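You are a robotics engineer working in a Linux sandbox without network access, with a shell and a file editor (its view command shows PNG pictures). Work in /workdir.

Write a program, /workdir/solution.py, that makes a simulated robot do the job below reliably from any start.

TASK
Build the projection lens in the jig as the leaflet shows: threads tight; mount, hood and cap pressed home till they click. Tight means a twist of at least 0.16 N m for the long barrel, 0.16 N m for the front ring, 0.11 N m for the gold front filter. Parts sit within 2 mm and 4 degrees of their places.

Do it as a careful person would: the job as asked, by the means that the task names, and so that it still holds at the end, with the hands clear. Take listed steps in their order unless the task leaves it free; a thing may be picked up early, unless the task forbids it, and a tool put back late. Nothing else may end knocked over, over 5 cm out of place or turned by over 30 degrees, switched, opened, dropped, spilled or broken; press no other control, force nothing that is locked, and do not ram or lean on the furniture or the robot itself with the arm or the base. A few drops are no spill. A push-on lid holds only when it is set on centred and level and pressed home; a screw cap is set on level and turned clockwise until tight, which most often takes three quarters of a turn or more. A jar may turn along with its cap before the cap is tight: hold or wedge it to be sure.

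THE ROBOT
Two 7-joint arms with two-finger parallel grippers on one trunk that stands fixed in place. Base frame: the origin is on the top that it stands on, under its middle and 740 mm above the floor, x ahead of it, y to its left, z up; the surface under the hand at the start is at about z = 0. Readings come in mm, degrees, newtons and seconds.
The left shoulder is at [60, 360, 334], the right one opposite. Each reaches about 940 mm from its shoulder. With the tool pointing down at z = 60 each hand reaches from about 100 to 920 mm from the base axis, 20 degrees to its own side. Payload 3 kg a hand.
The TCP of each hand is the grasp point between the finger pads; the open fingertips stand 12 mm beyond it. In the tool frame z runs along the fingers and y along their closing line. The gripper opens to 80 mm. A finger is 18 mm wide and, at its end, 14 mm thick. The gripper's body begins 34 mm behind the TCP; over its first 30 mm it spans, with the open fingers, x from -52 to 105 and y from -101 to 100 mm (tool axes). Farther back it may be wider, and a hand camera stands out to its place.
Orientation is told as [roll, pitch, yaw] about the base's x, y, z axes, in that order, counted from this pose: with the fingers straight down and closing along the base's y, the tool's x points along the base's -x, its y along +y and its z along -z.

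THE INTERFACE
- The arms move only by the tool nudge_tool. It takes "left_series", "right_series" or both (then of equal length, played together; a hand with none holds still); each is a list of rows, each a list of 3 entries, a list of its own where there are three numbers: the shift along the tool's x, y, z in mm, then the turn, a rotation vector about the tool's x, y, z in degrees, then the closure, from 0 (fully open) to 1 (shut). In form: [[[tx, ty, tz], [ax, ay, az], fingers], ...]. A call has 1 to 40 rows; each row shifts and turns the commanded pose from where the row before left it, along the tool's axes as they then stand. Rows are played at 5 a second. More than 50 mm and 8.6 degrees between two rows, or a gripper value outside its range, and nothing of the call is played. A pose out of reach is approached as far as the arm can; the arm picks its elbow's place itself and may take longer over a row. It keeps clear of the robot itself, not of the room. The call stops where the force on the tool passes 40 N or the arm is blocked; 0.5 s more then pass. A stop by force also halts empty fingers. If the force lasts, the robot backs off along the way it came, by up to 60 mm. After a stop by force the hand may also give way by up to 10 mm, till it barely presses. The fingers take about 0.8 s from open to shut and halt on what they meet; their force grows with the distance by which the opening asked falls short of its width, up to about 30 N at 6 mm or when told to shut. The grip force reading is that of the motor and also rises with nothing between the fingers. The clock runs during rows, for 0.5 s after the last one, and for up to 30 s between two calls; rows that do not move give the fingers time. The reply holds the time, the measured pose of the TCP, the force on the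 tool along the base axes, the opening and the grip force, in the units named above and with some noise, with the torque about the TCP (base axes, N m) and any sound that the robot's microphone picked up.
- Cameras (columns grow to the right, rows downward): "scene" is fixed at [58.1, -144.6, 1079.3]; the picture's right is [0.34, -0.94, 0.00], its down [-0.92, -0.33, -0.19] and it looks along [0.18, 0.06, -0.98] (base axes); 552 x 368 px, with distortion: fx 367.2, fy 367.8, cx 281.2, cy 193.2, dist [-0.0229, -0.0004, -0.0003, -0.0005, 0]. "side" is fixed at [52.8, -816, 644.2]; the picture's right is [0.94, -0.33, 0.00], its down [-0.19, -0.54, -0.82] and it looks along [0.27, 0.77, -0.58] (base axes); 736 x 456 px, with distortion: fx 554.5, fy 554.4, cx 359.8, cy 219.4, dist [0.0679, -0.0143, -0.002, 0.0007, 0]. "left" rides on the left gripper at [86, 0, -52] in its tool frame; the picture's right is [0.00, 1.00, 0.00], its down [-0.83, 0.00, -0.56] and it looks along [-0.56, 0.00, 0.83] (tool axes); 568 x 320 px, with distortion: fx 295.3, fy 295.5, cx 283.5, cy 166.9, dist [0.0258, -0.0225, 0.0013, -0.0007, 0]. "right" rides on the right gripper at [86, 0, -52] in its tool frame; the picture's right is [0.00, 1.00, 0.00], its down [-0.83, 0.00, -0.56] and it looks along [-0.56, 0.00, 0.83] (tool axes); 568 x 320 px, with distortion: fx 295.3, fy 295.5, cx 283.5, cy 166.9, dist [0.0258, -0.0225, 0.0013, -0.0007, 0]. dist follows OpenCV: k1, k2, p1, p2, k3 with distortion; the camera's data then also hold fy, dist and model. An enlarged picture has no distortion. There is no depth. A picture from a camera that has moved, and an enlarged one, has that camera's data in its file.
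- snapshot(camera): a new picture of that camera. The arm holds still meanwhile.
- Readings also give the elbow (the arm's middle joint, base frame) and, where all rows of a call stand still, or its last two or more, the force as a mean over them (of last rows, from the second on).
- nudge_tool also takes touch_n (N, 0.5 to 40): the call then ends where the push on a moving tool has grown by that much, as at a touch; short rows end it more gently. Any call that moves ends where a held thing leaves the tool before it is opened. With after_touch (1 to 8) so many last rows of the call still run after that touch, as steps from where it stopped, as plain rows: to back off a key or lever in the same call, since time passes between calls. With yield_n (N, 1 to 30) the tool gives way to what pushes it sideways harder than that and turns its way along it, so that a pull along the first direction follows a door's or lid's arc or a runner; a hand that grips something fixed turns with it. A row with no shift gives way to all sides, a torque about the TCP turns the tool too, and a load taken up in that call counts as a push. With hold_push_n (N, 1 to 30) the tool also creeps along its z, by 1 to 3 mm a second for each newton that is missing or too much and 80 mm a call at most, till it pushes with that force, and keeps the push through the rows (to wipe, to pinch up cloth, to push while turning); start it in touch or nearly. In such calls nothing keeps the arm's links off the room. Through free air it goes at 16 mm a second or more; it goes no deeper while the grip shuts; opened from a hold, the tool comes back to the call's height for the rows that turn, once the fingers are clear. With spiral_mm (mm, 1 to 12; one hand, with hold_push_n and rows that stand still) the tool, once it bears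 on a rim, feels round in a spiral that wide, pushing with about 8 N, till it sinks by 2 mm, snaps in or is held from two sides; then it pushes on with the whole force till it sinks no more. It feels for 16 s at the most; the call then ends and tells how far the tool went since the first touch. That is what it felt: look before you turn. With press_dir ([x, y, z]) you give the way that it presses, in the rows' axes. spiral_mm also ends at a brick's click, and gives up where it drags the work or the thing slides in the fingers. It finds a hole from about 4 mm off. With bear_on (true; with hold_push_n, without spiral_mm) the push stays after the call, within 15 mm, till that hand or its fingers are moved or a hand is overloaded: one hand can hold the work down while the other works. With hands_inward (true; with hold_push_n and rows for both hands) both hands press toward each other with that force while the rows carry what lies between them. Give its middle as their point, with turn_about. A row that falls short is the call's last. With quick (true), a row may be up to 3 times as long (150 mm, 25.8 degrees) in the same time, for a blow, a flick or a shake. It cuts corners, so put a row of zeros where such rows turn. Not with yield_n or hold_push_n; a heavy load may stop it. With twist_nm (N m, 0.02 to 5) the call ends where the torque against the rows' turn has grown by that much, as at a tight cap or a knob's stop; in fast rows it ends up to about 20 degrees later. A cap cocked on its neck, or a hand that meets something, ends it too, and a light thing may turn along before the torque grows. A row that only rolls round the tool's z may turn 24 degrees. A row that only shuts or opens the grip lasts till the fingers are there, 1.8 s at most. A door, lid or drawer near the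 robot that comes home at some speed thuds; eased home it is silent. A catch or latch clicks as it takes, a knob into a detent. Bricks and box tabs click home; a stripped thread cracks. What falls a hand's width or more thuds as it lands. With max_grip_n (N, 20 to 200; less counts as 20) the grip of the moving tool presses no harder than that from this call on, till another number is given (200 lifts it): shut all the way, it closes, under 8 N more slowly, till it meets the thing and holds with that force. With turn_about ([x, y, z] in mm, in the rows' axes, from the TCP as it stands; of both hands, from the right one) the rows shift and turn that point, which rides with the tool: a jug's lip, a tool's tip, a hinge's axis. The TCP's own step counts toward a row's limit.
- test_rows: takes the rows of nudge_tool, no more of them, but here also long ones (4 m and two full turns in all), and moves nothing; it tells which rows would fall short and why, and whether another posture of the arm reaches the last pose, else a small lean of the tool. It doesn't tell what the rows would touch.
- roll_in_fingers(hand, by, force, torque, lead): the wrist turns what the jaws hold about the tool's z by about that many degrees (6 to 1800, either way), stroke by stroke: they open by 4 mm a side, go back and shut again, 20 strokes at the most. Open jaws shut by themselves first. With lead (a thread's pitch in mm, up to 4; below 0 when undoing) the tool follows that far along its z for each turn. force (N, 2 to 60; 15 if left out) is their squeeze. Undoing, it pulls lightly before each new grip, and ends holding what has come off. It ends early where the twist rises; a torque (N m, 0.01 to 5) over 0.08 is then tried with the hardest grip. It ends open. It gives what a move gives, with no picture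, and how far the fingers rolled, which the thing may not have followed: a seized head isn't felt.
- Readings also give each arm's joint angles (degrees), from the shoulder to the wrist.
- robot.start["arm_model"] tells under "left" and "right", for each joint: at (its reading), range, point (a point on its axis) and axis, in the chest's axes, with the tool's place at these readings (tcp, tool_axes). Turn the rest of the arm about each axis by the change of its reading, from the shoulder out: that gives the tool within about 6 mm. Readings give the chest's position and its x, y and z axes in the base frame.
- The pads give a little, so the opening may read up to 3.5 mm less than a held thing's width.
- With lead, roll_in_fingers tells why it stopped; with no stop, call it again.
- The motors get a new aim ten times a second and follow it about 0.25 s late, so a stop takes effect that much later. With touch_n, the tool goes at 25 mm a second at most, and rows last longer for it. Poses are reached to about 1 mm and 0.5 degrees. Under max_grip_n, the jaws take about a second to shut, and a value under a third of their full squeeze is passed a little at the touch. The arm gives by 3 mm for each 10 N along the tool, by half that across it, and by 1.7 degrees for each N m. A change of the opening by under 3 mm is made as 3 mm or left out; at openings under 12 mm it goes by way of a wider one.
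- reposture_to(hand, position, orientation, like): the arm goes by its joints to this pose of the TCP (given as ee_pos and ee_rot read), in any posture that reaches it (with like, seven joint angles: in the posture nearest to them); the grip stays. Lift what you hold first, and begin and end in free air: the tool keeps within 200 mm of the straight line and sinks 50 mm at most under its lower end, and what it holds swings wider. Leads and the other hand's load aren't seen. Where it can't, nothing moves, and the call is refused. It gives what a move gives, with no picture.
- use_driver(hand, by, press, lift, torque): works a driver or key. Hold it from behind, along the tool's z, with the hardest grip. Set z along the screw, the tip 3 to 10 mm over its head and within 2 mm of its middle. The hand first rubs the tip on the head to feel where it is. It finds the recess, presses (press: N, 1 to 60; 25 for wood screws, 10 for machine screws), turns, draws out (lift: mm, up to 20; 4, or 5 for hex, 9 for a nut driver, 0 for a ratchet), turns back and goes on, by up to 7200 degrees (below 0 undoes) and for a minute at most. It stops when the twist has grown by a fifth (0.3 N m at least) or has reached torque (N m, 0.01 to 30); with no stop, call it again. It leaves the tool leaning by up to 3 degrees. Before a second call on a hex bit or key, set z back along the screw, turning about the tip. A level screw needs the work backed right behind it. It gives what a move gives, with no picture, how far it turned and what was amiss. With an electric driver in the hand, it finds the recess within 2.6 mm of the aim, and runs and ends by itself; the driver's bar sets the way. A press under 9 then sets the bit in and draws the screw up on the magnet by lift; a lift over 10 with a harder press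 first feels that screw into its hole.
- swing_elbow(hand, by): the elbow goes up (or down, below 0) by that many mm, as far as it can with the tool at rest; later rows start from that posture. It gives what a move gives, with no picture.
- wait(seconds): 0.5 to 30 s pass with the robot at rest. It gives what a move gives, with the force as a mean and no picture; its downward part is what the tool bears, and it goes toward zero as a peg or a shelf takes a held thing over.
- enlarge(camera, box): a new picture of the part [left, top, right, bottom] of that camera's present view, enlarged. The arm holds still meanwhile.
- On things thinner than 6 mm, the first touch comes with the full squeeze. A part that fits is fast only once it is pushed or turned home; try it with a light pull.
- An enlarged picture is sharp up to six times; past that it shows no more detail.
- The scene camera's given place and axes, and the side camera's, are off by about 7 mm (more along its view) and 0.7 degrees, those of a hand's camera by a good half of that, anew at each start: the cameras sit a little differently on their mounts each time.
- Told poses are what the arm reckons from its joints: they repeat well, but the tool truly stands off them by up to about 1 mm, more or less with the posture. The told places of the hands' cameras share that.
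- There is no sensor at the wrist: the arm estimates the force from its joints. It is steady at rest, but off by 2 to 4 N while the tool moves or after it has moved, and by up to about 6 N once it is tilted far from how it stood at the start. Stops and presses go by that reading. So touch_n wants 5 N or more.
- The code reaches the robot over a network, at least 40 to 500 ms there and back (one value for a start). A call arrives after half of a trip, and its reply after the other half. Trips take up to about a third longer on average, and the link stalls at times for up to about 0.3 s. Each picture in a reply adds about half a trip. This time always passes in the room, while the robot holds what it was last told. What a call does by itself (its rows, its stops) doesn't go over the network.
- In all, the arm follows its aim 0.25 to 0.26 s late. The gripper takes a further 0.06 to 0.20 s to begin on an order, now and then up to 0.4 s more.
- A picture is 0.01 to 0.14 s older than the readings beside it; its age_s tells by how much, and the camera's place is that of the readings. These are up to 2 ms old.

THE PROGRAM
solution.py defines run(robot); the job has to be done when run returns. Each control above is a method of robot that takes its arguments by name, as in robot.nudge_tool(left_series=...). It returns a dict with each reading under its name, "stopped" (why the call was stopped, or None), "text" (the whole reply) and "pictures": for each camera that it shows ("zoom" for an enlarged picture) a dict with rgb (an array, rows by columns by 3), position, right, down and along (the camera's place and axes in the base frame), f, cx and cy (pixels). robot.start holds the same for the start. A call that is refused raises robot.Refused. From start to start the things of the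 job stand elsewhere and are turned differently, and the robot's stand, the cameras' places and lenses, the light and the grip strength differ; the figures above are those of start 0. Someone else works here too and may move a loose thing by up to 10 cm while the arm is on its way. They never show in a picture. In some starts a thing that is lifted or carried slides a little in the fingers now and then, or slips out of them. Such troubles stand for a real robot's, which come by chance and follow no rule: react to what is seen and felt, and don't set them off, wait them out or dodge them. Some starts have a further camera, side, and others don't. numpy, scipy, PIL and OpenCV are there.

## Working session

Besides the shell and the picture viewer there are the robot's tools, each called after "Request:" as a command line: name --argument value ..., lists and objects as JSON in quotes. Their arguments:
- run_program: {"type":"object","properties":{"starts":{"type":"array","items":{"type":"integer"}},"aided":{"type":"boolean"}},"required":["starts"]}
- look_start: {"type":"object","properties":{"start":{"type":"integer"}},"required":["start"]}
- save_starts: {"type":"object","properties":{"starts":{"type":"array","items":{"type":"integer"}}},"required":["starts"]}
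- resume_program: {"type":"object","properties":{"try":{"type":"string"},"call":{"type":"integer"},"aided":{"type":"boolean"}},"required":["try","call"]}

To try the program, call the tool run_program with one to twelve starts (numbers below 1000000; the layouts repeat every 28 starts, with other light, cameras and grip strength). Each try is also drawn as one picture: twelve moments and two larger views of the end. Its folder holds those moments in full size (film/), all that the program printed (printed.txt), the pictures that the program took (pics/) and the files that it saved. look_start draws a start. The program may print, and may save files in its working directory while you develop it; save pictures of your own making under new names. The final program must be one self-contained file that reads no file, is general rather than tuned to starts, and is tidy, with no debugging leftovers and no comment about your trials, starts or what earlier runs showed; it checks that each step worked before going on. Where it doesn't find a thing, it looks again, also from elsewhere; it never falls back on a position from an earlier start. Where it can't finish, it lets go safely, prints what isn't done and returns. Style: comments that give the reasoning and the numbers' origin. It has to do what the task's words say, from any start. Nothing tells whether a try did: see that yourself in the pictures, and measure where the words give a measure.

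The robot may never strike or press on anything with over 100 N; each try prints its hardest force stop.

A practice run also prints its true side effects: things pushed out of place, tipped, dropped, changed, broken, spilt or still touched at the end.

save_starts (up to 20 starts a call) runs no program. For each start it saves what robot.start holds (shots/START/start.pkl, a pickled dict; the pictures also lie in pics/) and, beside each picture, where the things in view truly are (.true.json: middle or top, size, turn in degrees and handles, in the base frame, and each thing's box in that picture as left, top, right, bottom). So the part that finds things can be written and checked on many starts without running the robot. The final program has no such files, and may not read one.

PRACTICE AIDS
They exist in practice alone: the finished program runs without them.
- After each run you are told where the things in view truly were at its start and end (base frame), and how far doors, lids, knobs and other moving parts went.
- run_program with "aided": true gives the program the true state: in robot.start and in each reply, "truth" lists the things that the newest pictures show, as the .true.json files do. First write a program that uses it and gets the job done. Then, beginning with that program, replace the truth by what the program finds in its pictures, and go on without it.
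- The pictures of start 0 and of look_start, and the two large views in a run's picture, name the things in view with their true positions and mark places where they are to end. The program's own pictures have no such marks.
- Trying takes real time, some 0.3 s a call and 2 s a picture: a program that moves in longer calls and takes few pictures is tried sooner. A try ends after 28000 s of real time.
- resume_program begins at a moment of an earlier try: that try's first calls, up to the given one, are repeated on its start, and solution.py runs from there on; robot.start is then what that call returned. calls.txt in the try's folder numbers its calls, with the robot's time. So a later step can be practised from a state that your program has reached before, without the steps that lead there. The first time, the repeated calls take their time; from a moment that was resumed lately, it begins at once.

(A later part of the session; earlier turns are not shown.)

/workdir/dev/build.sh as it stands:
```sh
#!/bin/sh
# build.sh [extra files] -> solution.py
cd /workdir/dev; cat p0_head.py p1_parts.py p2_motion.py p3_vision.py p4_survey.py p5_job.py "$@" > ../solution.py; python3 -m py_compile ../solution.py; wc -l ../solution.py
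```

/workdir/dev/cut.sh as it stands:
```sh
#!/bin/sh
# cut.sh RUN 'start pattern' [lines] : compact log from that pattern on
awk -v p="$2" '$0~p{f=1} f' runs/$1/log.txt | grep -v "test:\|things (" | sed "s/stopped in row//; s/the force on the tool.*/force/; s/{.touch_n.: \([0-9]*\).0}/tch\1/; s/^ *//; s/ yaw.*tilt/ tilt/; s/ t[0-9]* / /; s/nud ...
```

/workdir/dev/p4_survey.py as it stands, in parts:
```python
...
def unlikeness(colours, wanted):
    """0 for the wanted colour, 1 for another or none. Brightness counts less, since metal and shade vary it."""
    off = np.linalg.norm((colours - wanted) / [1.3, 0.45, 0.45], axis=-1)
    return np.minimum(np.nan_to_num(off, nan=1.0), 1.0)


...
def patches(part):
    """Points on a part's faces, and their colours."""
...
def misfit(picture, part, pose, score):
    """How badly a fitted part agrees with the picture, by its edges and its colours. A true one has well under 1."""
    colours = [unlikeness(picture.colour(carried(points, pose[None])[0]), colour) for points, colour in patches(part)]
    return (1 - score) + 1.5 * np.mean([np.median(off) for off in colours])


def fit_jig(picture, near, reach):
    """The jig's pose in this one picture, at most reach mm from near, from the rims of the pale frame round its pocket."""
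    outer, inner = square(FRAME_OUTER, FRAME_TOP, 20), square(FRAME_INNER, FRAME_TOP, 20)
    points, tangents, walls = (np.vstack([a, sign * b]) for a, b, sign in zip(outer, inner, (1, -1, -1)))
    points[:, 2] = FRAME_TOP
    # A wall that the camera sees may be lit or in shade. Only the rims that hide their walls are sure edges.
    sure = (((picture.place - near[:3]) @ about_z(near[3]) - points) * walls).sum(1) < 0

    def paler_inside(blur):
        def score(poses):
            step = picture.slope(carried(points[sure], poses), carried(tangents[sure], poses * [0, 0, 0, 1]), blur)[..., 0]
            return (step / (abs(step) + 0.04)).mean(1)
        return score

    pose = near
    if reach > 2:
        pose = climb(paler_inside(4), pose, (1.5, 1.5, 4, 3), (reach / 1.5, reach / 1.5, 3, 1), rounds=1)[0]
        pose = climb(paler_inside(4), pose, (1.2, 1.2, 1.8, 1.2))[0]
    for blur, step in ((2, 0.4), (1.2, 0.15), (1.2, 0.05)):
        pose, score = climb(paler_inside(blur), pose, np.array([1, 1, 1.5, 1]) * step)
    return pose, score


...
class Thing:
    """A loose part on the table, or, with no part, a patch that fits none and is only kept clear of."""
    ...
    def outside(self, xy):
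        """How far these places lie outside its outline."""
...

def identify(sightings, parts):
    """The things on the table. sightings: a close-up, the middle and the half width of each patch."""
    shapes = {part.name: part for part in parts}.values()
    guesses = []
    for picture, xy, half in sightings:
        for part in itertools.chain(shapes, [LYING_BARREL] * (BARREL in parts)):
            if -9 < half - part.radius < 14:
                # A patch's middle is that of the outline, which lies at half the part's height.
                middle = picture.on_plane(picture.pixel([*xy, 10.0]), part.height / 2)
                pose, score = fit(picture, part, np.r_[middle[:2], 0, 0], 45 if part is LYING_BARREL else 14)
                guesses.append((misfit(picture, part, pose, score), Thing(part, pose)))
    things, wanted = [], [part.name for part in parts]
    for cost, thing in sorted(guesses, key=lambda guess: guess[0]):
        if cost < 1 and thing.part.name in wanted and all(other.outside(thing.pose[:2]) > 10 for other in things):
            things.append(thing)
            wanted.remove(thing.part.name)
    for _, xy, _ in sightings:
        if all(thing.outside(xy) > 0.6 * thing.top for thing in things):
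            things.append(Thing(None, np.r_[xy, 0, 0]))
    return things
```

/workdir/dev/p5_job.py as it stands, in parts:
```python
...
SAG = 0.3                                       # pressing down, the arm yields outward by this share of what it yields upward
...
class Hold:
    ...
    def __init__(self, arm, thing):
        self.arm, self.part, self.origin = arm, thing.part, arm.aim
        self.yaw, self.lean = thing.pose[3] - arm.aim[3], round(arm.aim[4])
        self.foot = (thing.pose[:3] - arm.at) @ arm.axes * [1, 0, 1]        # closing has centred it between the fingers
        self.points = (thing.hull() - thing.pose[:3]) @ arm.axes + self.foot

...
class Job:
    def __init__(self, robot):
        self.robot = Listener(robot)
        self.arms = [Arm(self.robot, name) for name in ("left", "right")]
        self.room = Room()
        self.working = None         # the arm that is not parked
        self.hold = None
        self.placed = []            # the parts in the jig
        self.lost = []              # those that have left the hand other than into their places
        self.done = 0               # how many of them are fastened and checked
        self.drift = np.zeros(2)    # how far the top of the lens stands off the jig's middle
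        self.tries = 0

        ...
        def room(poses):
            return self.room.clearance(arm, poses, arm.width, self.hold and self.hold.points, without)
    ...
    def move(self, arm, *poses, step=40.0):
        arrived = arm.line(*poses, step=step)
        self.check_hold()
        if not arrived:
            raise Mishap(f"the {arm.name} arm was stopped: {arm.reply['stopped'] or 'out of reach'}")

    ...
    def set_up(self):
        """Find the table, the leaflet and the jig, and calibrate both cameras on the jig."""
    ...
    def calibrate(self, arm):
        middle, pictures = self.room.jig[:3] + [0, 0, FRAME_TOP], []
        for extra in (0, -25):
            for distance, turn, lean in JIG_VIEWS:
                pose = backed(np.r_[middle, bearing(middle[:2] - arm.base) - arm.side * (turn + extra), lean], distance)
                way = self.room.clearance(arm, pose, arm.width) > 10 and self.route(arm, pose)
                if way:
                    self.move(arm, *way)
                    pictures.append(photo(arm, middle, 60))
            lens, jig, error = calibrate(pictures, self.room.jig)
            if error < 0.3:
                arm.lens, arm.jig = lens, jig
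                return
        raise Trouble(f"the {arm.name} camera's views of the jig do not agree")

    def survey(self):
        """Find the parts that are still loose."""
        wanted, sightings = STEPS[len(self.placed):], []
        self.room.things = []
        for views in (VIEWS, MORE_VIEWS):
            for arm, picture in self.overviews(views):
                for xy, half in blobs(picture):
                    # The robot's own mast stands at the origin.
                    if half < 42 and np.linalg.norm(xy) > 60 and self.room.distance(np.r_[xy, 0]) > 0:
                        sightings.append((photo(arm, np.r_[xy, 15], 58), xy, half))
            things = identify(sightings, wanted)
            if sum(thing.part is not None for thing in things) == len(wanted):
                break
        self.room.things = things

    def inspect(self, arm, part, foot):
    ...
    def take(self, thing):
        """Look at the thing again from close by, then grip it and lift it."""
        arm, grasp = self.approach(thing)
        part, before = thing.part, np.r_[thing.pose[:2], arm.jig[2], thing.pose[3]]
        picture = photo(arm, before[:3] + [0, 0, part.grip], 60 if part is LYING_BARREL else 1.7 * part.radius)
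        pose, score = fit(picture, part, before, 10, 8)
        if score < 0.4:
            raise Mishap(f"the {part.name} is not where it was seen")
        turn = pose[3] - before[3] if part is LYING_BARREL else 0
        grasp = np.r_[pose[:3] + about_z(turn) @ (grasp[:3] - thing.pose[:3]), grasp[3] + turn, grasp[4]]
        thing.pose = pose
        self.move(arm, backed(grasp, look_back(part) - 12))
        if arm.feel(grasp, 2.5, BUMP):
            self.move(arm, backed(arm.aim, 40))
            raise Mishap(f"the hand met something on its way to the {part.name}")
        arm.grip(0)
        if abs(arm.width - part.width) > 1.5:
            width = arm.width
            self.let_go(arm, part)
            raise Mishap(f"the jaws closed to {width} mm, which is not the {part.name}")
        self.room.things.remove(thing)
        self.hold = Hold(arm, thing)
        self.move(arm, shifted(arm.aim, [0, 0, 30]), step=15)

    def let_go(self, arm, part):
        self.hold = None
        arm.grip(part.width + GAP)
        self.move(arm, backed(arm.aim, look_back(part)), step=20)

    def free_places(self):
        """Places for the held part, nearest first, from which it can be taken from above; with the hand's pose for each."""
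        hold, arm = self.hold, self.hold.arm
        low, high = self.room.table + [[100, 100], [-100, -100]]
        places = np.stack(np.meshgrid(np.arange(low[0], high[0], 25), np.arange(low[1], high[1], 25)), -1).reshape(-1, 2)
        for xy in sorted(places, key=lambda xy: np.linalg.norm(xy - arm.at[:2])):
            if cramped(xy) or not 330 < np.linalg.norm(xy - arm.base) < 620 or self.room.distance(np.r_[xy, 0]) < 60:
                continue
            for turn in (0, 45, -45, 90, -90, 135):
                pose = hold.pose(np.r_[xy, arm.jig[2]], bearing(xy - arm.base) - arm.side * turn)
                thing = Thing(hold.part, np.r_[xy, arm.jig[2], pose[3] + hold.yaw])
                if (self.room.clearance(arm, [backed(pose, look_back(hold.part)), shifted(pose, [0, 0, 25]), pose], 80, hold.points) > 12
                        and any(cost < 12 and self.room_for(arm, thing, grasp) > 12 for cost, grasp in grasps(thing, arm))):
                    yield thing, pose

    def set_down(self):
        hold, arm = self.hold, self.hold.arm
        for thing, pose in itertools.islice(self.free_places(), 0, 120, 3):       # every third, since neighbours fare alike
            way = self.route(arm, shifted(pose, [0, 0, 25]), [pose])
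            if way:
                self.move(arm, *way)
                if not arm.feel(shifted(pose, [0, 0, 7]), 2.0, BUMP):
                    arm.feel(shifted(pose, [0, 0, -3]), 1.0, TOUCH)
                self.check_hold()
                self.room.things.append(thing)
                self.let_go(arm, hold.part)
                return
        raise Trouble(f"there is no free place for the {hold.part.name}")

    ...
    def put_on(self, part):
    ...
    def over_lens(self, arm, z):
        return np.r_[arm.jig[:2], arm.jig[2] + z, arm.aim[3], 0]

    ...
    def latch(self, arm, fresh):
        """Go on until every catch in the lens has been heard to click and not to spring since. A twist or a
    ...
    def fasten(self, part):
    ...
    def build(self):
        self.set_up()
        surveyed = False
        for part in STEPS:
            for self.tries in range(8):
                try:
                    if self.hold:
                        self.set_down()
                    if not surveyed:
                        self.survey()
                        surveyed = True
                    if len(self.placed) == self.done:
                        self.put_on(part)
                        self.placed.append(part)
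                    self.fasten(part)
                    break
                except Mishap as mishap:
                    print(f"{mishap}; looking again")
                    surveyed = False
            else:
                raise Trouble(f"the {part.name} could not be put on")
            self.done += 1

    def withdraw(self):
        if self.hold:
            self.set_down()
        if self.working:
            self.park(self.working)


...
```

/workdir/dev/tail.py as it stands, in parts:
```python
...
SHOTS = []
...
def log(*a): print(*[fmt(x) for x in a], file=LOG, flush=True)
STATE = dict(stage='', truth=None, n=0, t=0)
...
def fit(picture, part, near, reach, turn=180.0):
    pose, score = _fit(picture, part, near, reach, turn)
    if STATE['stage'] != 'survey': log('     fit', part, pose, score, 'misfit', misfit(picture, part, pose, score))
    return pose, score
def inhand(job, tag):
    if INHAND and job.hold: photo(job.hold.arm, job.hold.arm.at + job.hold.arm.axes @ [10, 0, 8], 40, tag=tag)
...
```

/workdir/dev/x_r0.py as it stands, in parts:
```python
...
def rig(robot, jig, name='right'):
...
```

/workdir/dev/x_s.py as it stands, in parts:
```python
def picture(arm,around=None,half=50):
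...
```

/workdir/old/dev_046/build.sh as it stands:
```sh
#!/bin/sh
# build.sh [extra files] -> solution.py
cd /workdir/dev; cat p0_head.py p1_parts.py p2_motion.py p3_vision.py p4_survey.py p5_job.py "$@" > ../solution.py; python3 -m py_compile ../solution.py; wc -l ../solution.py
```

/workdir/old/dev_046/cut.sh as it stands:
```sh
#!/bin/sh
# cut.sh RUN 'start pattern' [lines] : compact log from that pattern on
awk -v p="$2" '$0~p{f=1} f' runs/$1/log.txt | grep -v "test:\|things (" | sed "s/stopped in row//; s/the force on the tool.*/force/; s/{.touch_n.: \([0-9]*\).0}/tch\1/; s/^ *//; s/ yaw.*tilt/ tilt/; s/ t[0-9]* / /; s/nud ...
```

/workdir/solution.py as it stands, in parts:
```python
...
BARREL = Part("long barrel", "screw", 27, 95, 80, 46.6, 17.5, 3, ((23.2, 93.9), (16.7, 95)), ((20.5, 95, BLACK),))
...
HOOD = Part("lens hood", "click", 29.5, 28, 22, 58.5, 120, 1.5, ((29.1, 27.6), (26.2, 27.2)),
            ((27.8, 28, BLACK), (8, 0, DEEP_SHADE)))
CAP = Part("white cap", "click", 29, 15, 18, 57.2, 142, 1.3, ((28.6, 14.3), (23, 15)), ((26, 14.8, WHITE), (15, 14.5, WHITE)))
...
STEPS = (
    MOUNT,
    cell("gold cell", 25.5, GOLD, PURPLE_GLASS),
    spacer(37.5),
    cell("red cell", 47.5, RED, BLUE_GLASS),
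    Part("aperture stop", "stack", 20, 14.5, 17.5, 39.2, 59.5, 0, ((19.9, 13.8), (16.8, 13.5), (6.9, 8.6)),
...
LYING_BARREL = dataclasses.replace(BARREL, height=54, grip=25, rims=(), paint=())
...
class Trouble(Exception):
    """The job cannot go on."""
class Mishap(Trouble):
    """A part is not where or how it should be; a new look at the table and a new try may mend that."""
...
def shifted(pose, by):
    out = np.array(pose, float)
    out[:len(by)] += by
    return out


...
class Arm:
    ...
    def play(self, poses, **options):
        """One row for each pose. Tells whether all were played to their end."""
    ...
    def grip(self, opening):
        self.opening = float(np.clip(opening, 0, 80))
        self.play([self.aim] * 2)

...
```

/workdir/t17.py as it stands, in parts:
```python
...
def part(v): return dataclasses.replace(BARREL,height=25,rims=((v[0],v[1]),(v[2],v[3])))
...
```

```bash
cd /workdir; python3 - <<'E'
p='dev/p5_job.py'; s=open(p).read()
def rep(a,b):
    global s
    assert s.count(a)==1,(s.count(a),a); s=s.replace(a,b)
rep("self.arm, self.part, self.origin = arm, thing.part, arm.aim\n","self.arm, self.part, self.origin = arm, thing.part, (thing, arm.aim)\n")
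rep('''        hold, arm = self.hold, self.hold.arm
        for thing, pose in itertools.islice(self.free_places(), 0, 120, 3):       # every third, since neighbours fare alike
''','''        """Put the held part in a free place, or failing that back where it was taken from."""
        arm = self.hold.arm
        some = itertools.islice(self.free_places(), 0, 120, 3)      # every third, since neighbours fare alike
        for thing, pose in itertools.chain(some, [self.hold.origin]):
''')
rep('''                self.let_go(arm, hold.part)
                return
        raise Trouble(f"there is no free place for the {hold.part.name}")''','''                self.let_go(arm, thing.part)
                return
        raise Trouble(f"there is no way to set the {self.hold.part.name} down")''')
rep('''            raise Mishap(f"the {part.name} is not where it was seen")
''','''            raise Mishap(f"the {part.name} is not where it was seen")
        if likeliest(picture, STEPS[len(self.placed):], part, pose).name != part.name:
            self.doubted = thing
            raise Mishap(f"what was taken for the {part.name} looks like another part from close by")
''')
rep('''            width = arm.width
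            self.let_go(arm, part)
''','''            width, self.doubted = arm.width, thing
            self.let_go(arm, part)
''')
rep("            things = identify(sightings, wanted)\n","            things = identify(sightings, wanted, self.doubted)\n")
rep("        self.room.things = things\n","        self.room.things, self.doubted = things, None\n")
rep("        self.done = 0               # how","        self.doubted = None         # a thing that turned out not to be what the last survey took it for\n        self.done = 0               # how")
rep('''        self.set_up()
        surveyed = False
''','''        surveyed = False
''')
rep('''                    if self.hold:
                        self.set_down()
                    if not surveyed:''','''                    if any(arm.jig is None for arm in self.arms):
                        self.set_up()
                    if self.hold:
                        self.set_down()
                    if not surveyed:''')
rep('''        for extra in (0, -25):
''','''        for extra in np.array([0, -25]) + 9 * self.tries:
''')
rep('''raise Trouble(f"the {arm.name} camera's views''','''raise Mishap(f"the {arm.name} camera's views''')
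open(p,'w').write(s)
p='dev/p4_survey.py'; s=open(p).read()
rep('''def identify(sightings, parts):
    """The things on the table. sightings: a close-up, the middle and the half width of each patch."""''','''def likeliest(picture, parts, part, pose):
    """Which of these parts it is that stands at that pose, where it has been fitted as part."""
    if part is LYING_BARREL:
        return part
    alike = [other for other in parts if abs(other.radius - part.radius) < 4 and other is not BARREL]
    return min(alike + [part], key=lambda other: misfit(picture, other, *fit(picture, other, pose, 10, 8)) - 0.1 * (other is part))


def identify(sightings, parts, doubted=None):
    """The things on the table. sightings: a close-up, the middle and the half width of each patch.
    doubted: a thing that is not to be taken for the same part again."""''')
rep('''                guesses.append((misfit(picture, part, pose, score), Thing(part, pose)))
''','''                if not (doubted and doubted.part.name == part.name and doubted.outside(pose[:2]) < 0):
                    guesses.append((misfit(picture, part, pose, score), Thing(part, pose)))
''')
open(p,'w').write(s)
p='dev/tail.py'; s=open(p).read()
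rep("    if STATE['stage'] != 'survey': log('     fit'","    if STATE['stage'] not in ('survey', 'likeliest'): log('     fit'")
rep("def inhand(job, tag):","""_likeliest = likeliest
def likeliest(*a):
    old, STATE['stage'] = STATE['stage'], 'likeliest'
    try: return _likeliest(*a)
    finally: STATE['stage'] = old
_near = shows_near_side
def shows_near_side(picture, part, place):
    points, colour = patches(part)[0]; points = points + place
    nearest = np.argsort(np.linalg.norm(points - picture.place, axis=1))[:len(points) // 3]
    log('     nearside', part, np.median(unlikeness(picture.colour(points[nearest]), colour)), np.round(np.nanmedian(picture.colour(points[nearest]), 0), 2).tolist())
    return _near(picture, part, place)
def inhand(job, tag):""")
open(p,'w').write(s)
E
python3 -m pyflakes dev/p5_job.py 2>/dev/null | head -1; dev/build.sh tail.py; python3 -m pyflakes solution.py 2>&1 | head
cat > dev/x_r1.py <<'E'
def run(robot):
    try:
        job, arm = rig(robot, [389.6, -120.4, 0, -0.3]); job.robot.snaps = 1
        job.placed = list(STEPS[:15]); job.done = 14; job.room.tower = 149.5
        job.room.things = [Thing(CAP, np.array([349., -476, 0, 0]))]; arm.lens = np.array([-1.43, 0.96, -8.76, -0.08, 0.05, -0.12])
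        job.arms[0].lens = np.array([-2.37, 4.39, 0.70, -0.07, 0.61, 0.34])
        job.fasten(HOOD)
        job.put_on(CAP); job.placed.append(CAP); job.fasten(CAP)
        log('> forced pop'); job.move(arm, job.over_lens(arm, 143), step=15); arm.grip(0); s = arm.aim
        arm.play([shifted(s, [1.5, 1, 0])]); arm.play([s]); arm.grip(74)
        job.latch(arm, False)
        job.withdraw()
    except Exception: log(traceback.format_exc()); print(traceback.format_exc()[-300:])
    finally: pickle.dump(SHOTS, open('shots.pkl', 'wb'))
E
grep -m2 "  cal\|> calibrate" runs/046_start118/log.txt; dev/build.sh tail.py x_r0.py x_r1.py
```

```text
1396 ../solution.py
python3.13: No module named pyflakes
> calibrate R
  cal (-1.43, 0.96, -8.76, -0.08, 0.05, -0.12) [389.6, -120.4, -0.0, -0.3]
1458 ../solution.py
```

Request:
resume_program --try "046_start118" --call 744

```text
start 118: the program crashed; ended at 1262 s after 0 calls; force stops 0; side effects: none; picture: runs/050_start118/film.png
truly, at the start (base frame, mm): gold lens cell middle [244.0, 8.0, 8.0], turned 155.0 degrees; spacer ring middle [103.0, 158.0, 7.0], turned 28.0 degrees; red lens cell middle [436.0, 188.0, 8.0], turned 126.0 degrees; aperture stop middle [465.0, 43.0, 7.0], turned 97.0 degrees; green lens cell middle [506.0, 120.0, 8.0], turned 15.0 degrees; spacer ring middle [499.0, -80.0, 7.0], turned -110.0 degrees; blue lens cell middle [396.0, 85.0, 8.0], turned -2.0 degrees; aperture ring middle [489.0, -233.0, 8.0], turned -24.0 degrees; orange trim ring middle [466.0, -455.0, 6.0], turned 12.0 degrees; ribbed focus ring middle [183.0, -244.0, 22.0], turned 20.0 degrees; square lens mount middle [259.0, -99.0, 10.0], turned -20.0 degrees; long barrel middle [458.0, -359.0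, 25.0], turned -153.0 degrees; front ring middle [319.0, -248.0, 10.0], turned -82.0 degrees; gold front filter middle [329.0, -331.0, 7.0], turned -124.0 degrees; lens hood middle [496.0, -538.0, 14.0], turned -4.0 degrees; white lens cap middle [349.0, -476.0, 8.0], turned 153.0 degrees
truly, at the end (base frame, mm): aperture ring middle [390.0, -120.0, 35.0], turned 6.0 degrees; orange trim ring middle [390.0, -120.0, 49.0], turned -18.0 degrees; ribbed focus ring middle [390.0, -120.0, 76.0], turned -1.0 degrees; square lens mount middle [390.0, -120.0, 20.0], turned -90.0 degrees; long barrel middle [390.0, -120.0, 65.0], turned -45.0 degrees; front ring middle [390.0, -120.0, 109.0], turned -127.0 degrees; gold front filter middle [390.0, -120.0, 123.0], turned -136.0 degrees; lens hood middle [390.0, -120.0, 135.0], turned 4.0 degrees; white lens cap middle [349.0, -476.0, 8.0], turned 153.0 degrees; lens leaflet middle [669.0, -120.0, 133.0], turned -90.0 degrees
Traceback (most recent call last):
  File "solution.py", line 1375, in <module>
    _near = shows_near_side
            ^^^^^^^^^^^^^^^
NameError: name 'shows_near_side' is not defined
```

```bash
cd /workdir; dev/cut.sh 050_start118 '' 120 140 | sed 's/ T ([^)]*)//; s/ r [0-9]* / /; s/\] \[[^]]*\] F/] F/'
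```

```text
(no output)
```

```bash
cd /workdir; python3 - <<'E'
p='dev/p4_survey.py'; s=open(p).read()
assert s.count('def fit_jig(')==1
s=s.replace('''def fit_jig(''','''def shows_near_side(picture, part, place):
    """Whether a ring that sits on the barrel there shows its colour. The barrel hides all but its near side."""
    points, colour = patches(part)[0]
    points = points + place
    nearest = np.argsort(np.linalg.norm(points - picture.place, axis=1))[:len(points) // 3]
    return np.median(unlikeness(picture.colour(points[nearest]), colour)) < 1.01


def fit_jig(''')
open(p,'w').write(s)
E
cat > dev/check.py <<'E'
import runpy,dis,builtins,os,types,re
os.chdir('/tmp'); src=open('/workdir/solution.py').read(); g=runpy.run_path('/workdir/solution.py')
def walk(c):
    yield c
    for k in c.co_consts:
        if isinstance(k,types.CodeType): yield from walk(k)
bad={i.argval for c in walk(compile(src,'s','exec')) for i in dis.get_instructions(c) if i.opname=='LOAD_GLOBAL' and i.argval not in g and not hasattr(builtins,i.argval)}
attrs=set(re.findall(r'\b(?:self|arm|hold|job)\.(\w+)',src))
undefined={a for a in attrs if not re.search(r'def %s\b|\.%s\b[\w., ]*=[^=]|\b%s: '%(a,a,a),src)}
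unused=[n for n in g if not n.startswith('_') and len(re.findall(r'\b%s\b'%n,src))<2]+[n for n in re.findall(r'    def ([a-z]\w+)',src) if len(re.findall(r'\b%s\b'%n,src))<2]
print('undefined',bad,undefined,'unused',unused)
E
echo 'python3 /workdir/dev/check.py' >> dev/build.sh; dev/build.sh tail.py x_r0.py x_r1.py
```

```text
1466 ../solution.py
undefined set() set() unused ['hood_on', 'report', 'state']
```

Request:
resume_program --try "046_start118" --call 744

```text
start 118: the program ran to its end; ended at 1359 s after 72 calls; force stops 0; side effects: none; picture: runs/051_start118/film.png
truly, at the start (base frame, mm): gold lens cell middle [244.0, 8.0, 8.0], turned 155.0 degrees; spacer ring middle [103.0, 158.0, 7.0], turned 28.0 degrees; red lens cell middle [436.0, 188.0, 8.0], turned 126.0 degrees; aperture stop middle [465.0, 43.0, 7.0], turned 97.0 degrees; green lens cell middle [506.0, 120.0, 8.0], turned 15.0 degrees; spacer ring middle [499.0, -80.0, 7.0], turned -110.0 degrees; blue lens cell middle [396.0, 85.0, 8.0], turned -2.0 degrees; aperture ring middle [489.0, -233.0, 8.0], turned -24.0 degrees; orange trim ring middle [466.0, -455.0, 6.0], turned 12.0 degrees; ribbed focus ring middle [183.0, -244.0, 22.0], turned 20.0 degrees; square lens mount middle [259.0, -99.0, 10.0], turned -20.0 degrees; long barrel middle [458.0, -359.0, 25.0], turned -153.0 degrees; front ring middle [319.0, -248.0, 10.0], turned -82.0 degrees; gold front filter middle [329.0, -331.0, 7.0], turned -124.0 degrees; lens hood middle [496.0, -538.0, 14.0], turned -4.0 degrees; white lens cap middle [349.0, -476.0, 8.0], turned 153.0 degrees
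truly, at the end (base frame, mm): aperture ring middle [390.0, -120.0, 35.0], turned 6.0 degrees; orange trim ring middle [390.0, -120.0, 49.0], turned -19.0 degrees; ribbed focus ring middle [390.0, -120.0, 76.0], turned -1.0 degrees; square lens mount middle [390.0, -120.0, 20.0], turned -90.0 degrees; long barrel middle [390.0, -120.0, 65.0], turned -45.0 degrees; front ring middle [390.0, -120.0, 109.0], turned -127.0 degrees; gold front filter middle [390.0, -120.0, 123.0], turned -136.0 degrees; lens hood middle [390.0, -120.0, 134.0], turned 4.0 degrees; white lens cap middle [390.0, -120.0, 149.0], turned 162.0 degrees
```

```bash
cd /workdir; dev/cut.sh 051_start118 '' 120 140 | sed 's/ T ([^)]*)//; s/ r [0-9]* / /; s/\] \[[^]]*\] F/] F/'
```

```text
> fasten lens hood
> push_home R lens hood False
#1 [389.3 -119.1 143.2] F [0.6 -0.5 -0.1] w 74.10 
#2 [389.8 -119.5 143.3] F [-0.7 0.7 -1.8] w 58.20 
#3 [390.0 -119.6 143.2] F [-1.1 0.5 1.0] w 58.20 
#4 [389.6 -119.8 143.1] F [0.6 0.0 3.4] w 58.20 
#5 [389.7 -119.8 143.0] F [-0.2 -0.3 10.3] w 58.20 
#6 [390.1 -119.9 141.7] F [0.7 -0.2 9.8] w 58.20 HEARD snap pop 
#7 [390.1 -119.8 141.7] F [2.2 -1.5 2.1] w 58.20 
#8 [389.2 -119.5 141.7] F [0.5 -1.3 -1.1] w 74.10 
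< push_home True
> push_home R lens hood True
#9 [389.8 -120.9 142.7] F [-1.0 -2.1 0.4] w 74.10 
#10 [389.7 -120.7 142.7] F [-0.9 -2.2 0.8] w 57.50 
#11 [389.0 -121.4 142.9] F [-0.5 1.1 -6.2] w 57.50 
#12 [389.5 -121.2 144.2] F [0.6 0.3 -7.6] w 57.50 
#13 [389.4 -121.2 144.7] F [0.2 -0.2 -7.3] w 57.50 
#14 [389.0 -121.3 146.3] F [0.2 0.2 -7.3] w 57.50 
#15 [389.9 -121.1 143.8] F [-0.9 -1.1 -1.1] w 57.50 
#16 [390.0 -121.1 143.7] F [-1.1 -1.3 2.5] w 57.50 
#17 [389.8 -120.7 143.7] F [-1.0 -1.4 5.0] w 57.50 
#18 [389.5 -121.0 143.6] F [-0.6 -0.7 8.0] w 57.50 
#19 [389.6 -120.6 142.8] F [-1.1 1.1 11.5] w 57.50 HEARD snap 
#20 [389.7 -120.5 142.9] F [-1.0 1.1 1.1] w 57.50 
#21 [389.7 -120.5 142.9] F [-1.4 0.8 0.6] w 74.50 
< push_home True
> inspect R lens hood 120
#22 [389.7 -120.9 187.7] F [-1.1 -0.8 -1.8] w 74.50 
fit lens hood [390.2 -120.2 120.0 -0.3] 0.78 misfit 0.90
< inspect True
clicks 2
> put_on white cap
> take <white cap [349.0 -476.0 0.0 0.0]>
> approach <white cap [349.0 -476.0 0.0 0.0]>
#25 [347.7 -476.4 54.4] F [0.3 1.4 -1.0] w 74.50 
< approach (R [349.0 -476.0 18.0 30.0 0.0])
fit white cap [348.8 -476.2 0.0 0.0] 0.65 misfit 0.41
#27 [348.5 -476.3 43.0] F [-1.3 1.3 -0.7] w 74.50 
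#28 tch10 [348.6 -476.3 17.3] F [-0.4 1.0 -1.3] w 74.50 
#29 [348.5 -476.4 17.4] F [-1.7 0.4 -1.2] w 55.90 
#30 [348.3 -476.6 47.6] F [0.3 1.5 -2.6] w 55.90 
hold [-0.2 -0.0 17.4] -30.00 0
> lower white cap
#33 [389.6 -120.1 184.1] F [-3.0 -1.3 -1.5] w 55.90 
#35 [389.9 -121.4 170.1] F [-0.8 1.3 -1.2] w 55.90 
#36 tch5 [390.4 -119.8 160.2] F [-1.3 1.1 -0.4] w 55.90 12: force
#37 [390.4 -119.8 160.2] F [-0.2 1.7 -1.7] w 72.90 
> inspect R white cap 143.30
#38 [390.9 -120.2 197.7] F [-1.6 0.9 -2.2] w 72.90 
fit white cap [390.0 -120.2 143.3 -0.3] 0.60 misfit 0.50
< inspect True
> fasten white cap
> push_home R white cap False
#40 [389.3 -120.2 161.5] F [-2.0 1.9 -1.0] w 72.90 
#41 [389.4 -120.4 161.6] F [-1.8 1.8 -0.9] w 55.90 
#42 [389.5 -120.3 161.5] F [-2.6 1.3 1.3] w 55.90 
#43 [389.8 -120.1 161.4] F [-3.1 0.8 4.8] w 55.90 
#44 [389.3 -120.6 161.4] F [-1.0 2.0 5.1] w 55.90 
#45 [389.2 -120.3 161.3] F [-2.0 1.2 8.5] w 55.90 
#46 [389.4 -120.6 160.3] F [-2.5 0.5 11.4] w 55.90 HEARD snap 
#47 [389.5 -120.6 160.4] F [-1.9 1.5 -1.1] w 55.90 
#48 [389.5 -120.6 160.3] F [-2.5 1.8 -1.7] w 72.90 
< push_home True
> inspect R white cap 142
#49 [389.0 -119.8 197.3] F [0.4 0.1 -0.9] w 72.90 
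fit white cap [390.0 -120.3 142.0 -0.3] 0.61 misfit 0.48
< inspect True
clicks 3
> forced pop
#51 [389.6 -120.8 142.7] F [-1.3 -1.4 -1.2] w 72.90 
#52 [389.6 -120.7 142.9] F [-1.6 -1.4 -1.0] w 57.50 
#53 [390.3 -120.4 143.1] F [-4.1 -1.7 -0.3] w 57.50 HEARD pop 
#54 [389.5 -120.4 143.1] F [-1.1 -1.6 -0.9] w 57.50 
#55 [389.6 -120.4 143.1] F [-1.5 -0.1 -1.8] w 73.50 
> push_home R white cap True
#56 [389.5 -120.8 160.7] F [0.4 1.5 0.0] w 73.50 
#57 [389.5 -120.6 161.7] F [-0.8 1.2 0.8] w 55.90 
#58 [389.4 -120.7 161.7] F [-0.2 1.5 -2.2] w 55.90 
#59 [389.2 -120.9 161.9] F [-1.8 1.2 -6.7] w 55.90 
#60 [389.4 -120.8 163.3] F [-1.0 1.5 -7.6] w 55.90 
#61 [389.3 -120.9 164.6] F [-0.1 -0.5 -6.6] w 55.90 
#62 [389.3 -120.9 164.5] F [0.0 -0.6 -6.6] w 55.90 
#63 [389.6 -120.3 166.1] F [-0.5 -1.0 -6.8] w 55.90 
#64 [389.3 -120.7 162.6] F [0.8 -0.8 -1.1] w 55.90 
#65 [389.4 -120.6 162.5] F [0.9 -0.4 2.0] w 55.90 
#66 [389.8 -120.3 162.5] F [0.1 -0.8 4.8] w 55.90 
#67 [389.8 -119.8 162.4] F [-0.6 -0.6 9.5] w 55.90 
#68 [389.3 -120.7 161.7] F [0.4 -0.6 9.1] w 55.90 HEARD snap 
#69 [389.5 -120.6 161.8] F [0.3 0.1 -0.7] w 55.90 
#70 [389.5 -120.7 161.8] F [-0.3 -0.3 -1.1] w 72.90 
< push_home True
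> withdraw
#72 [498.1 -480.2 350.1] F [0.2 0.0 -0.8] w 72.90 
```

```bash
cd /workdir; dev/build.sh tail.py
```

```text
1404 ../solution.py
undefined set() set() unused []
```

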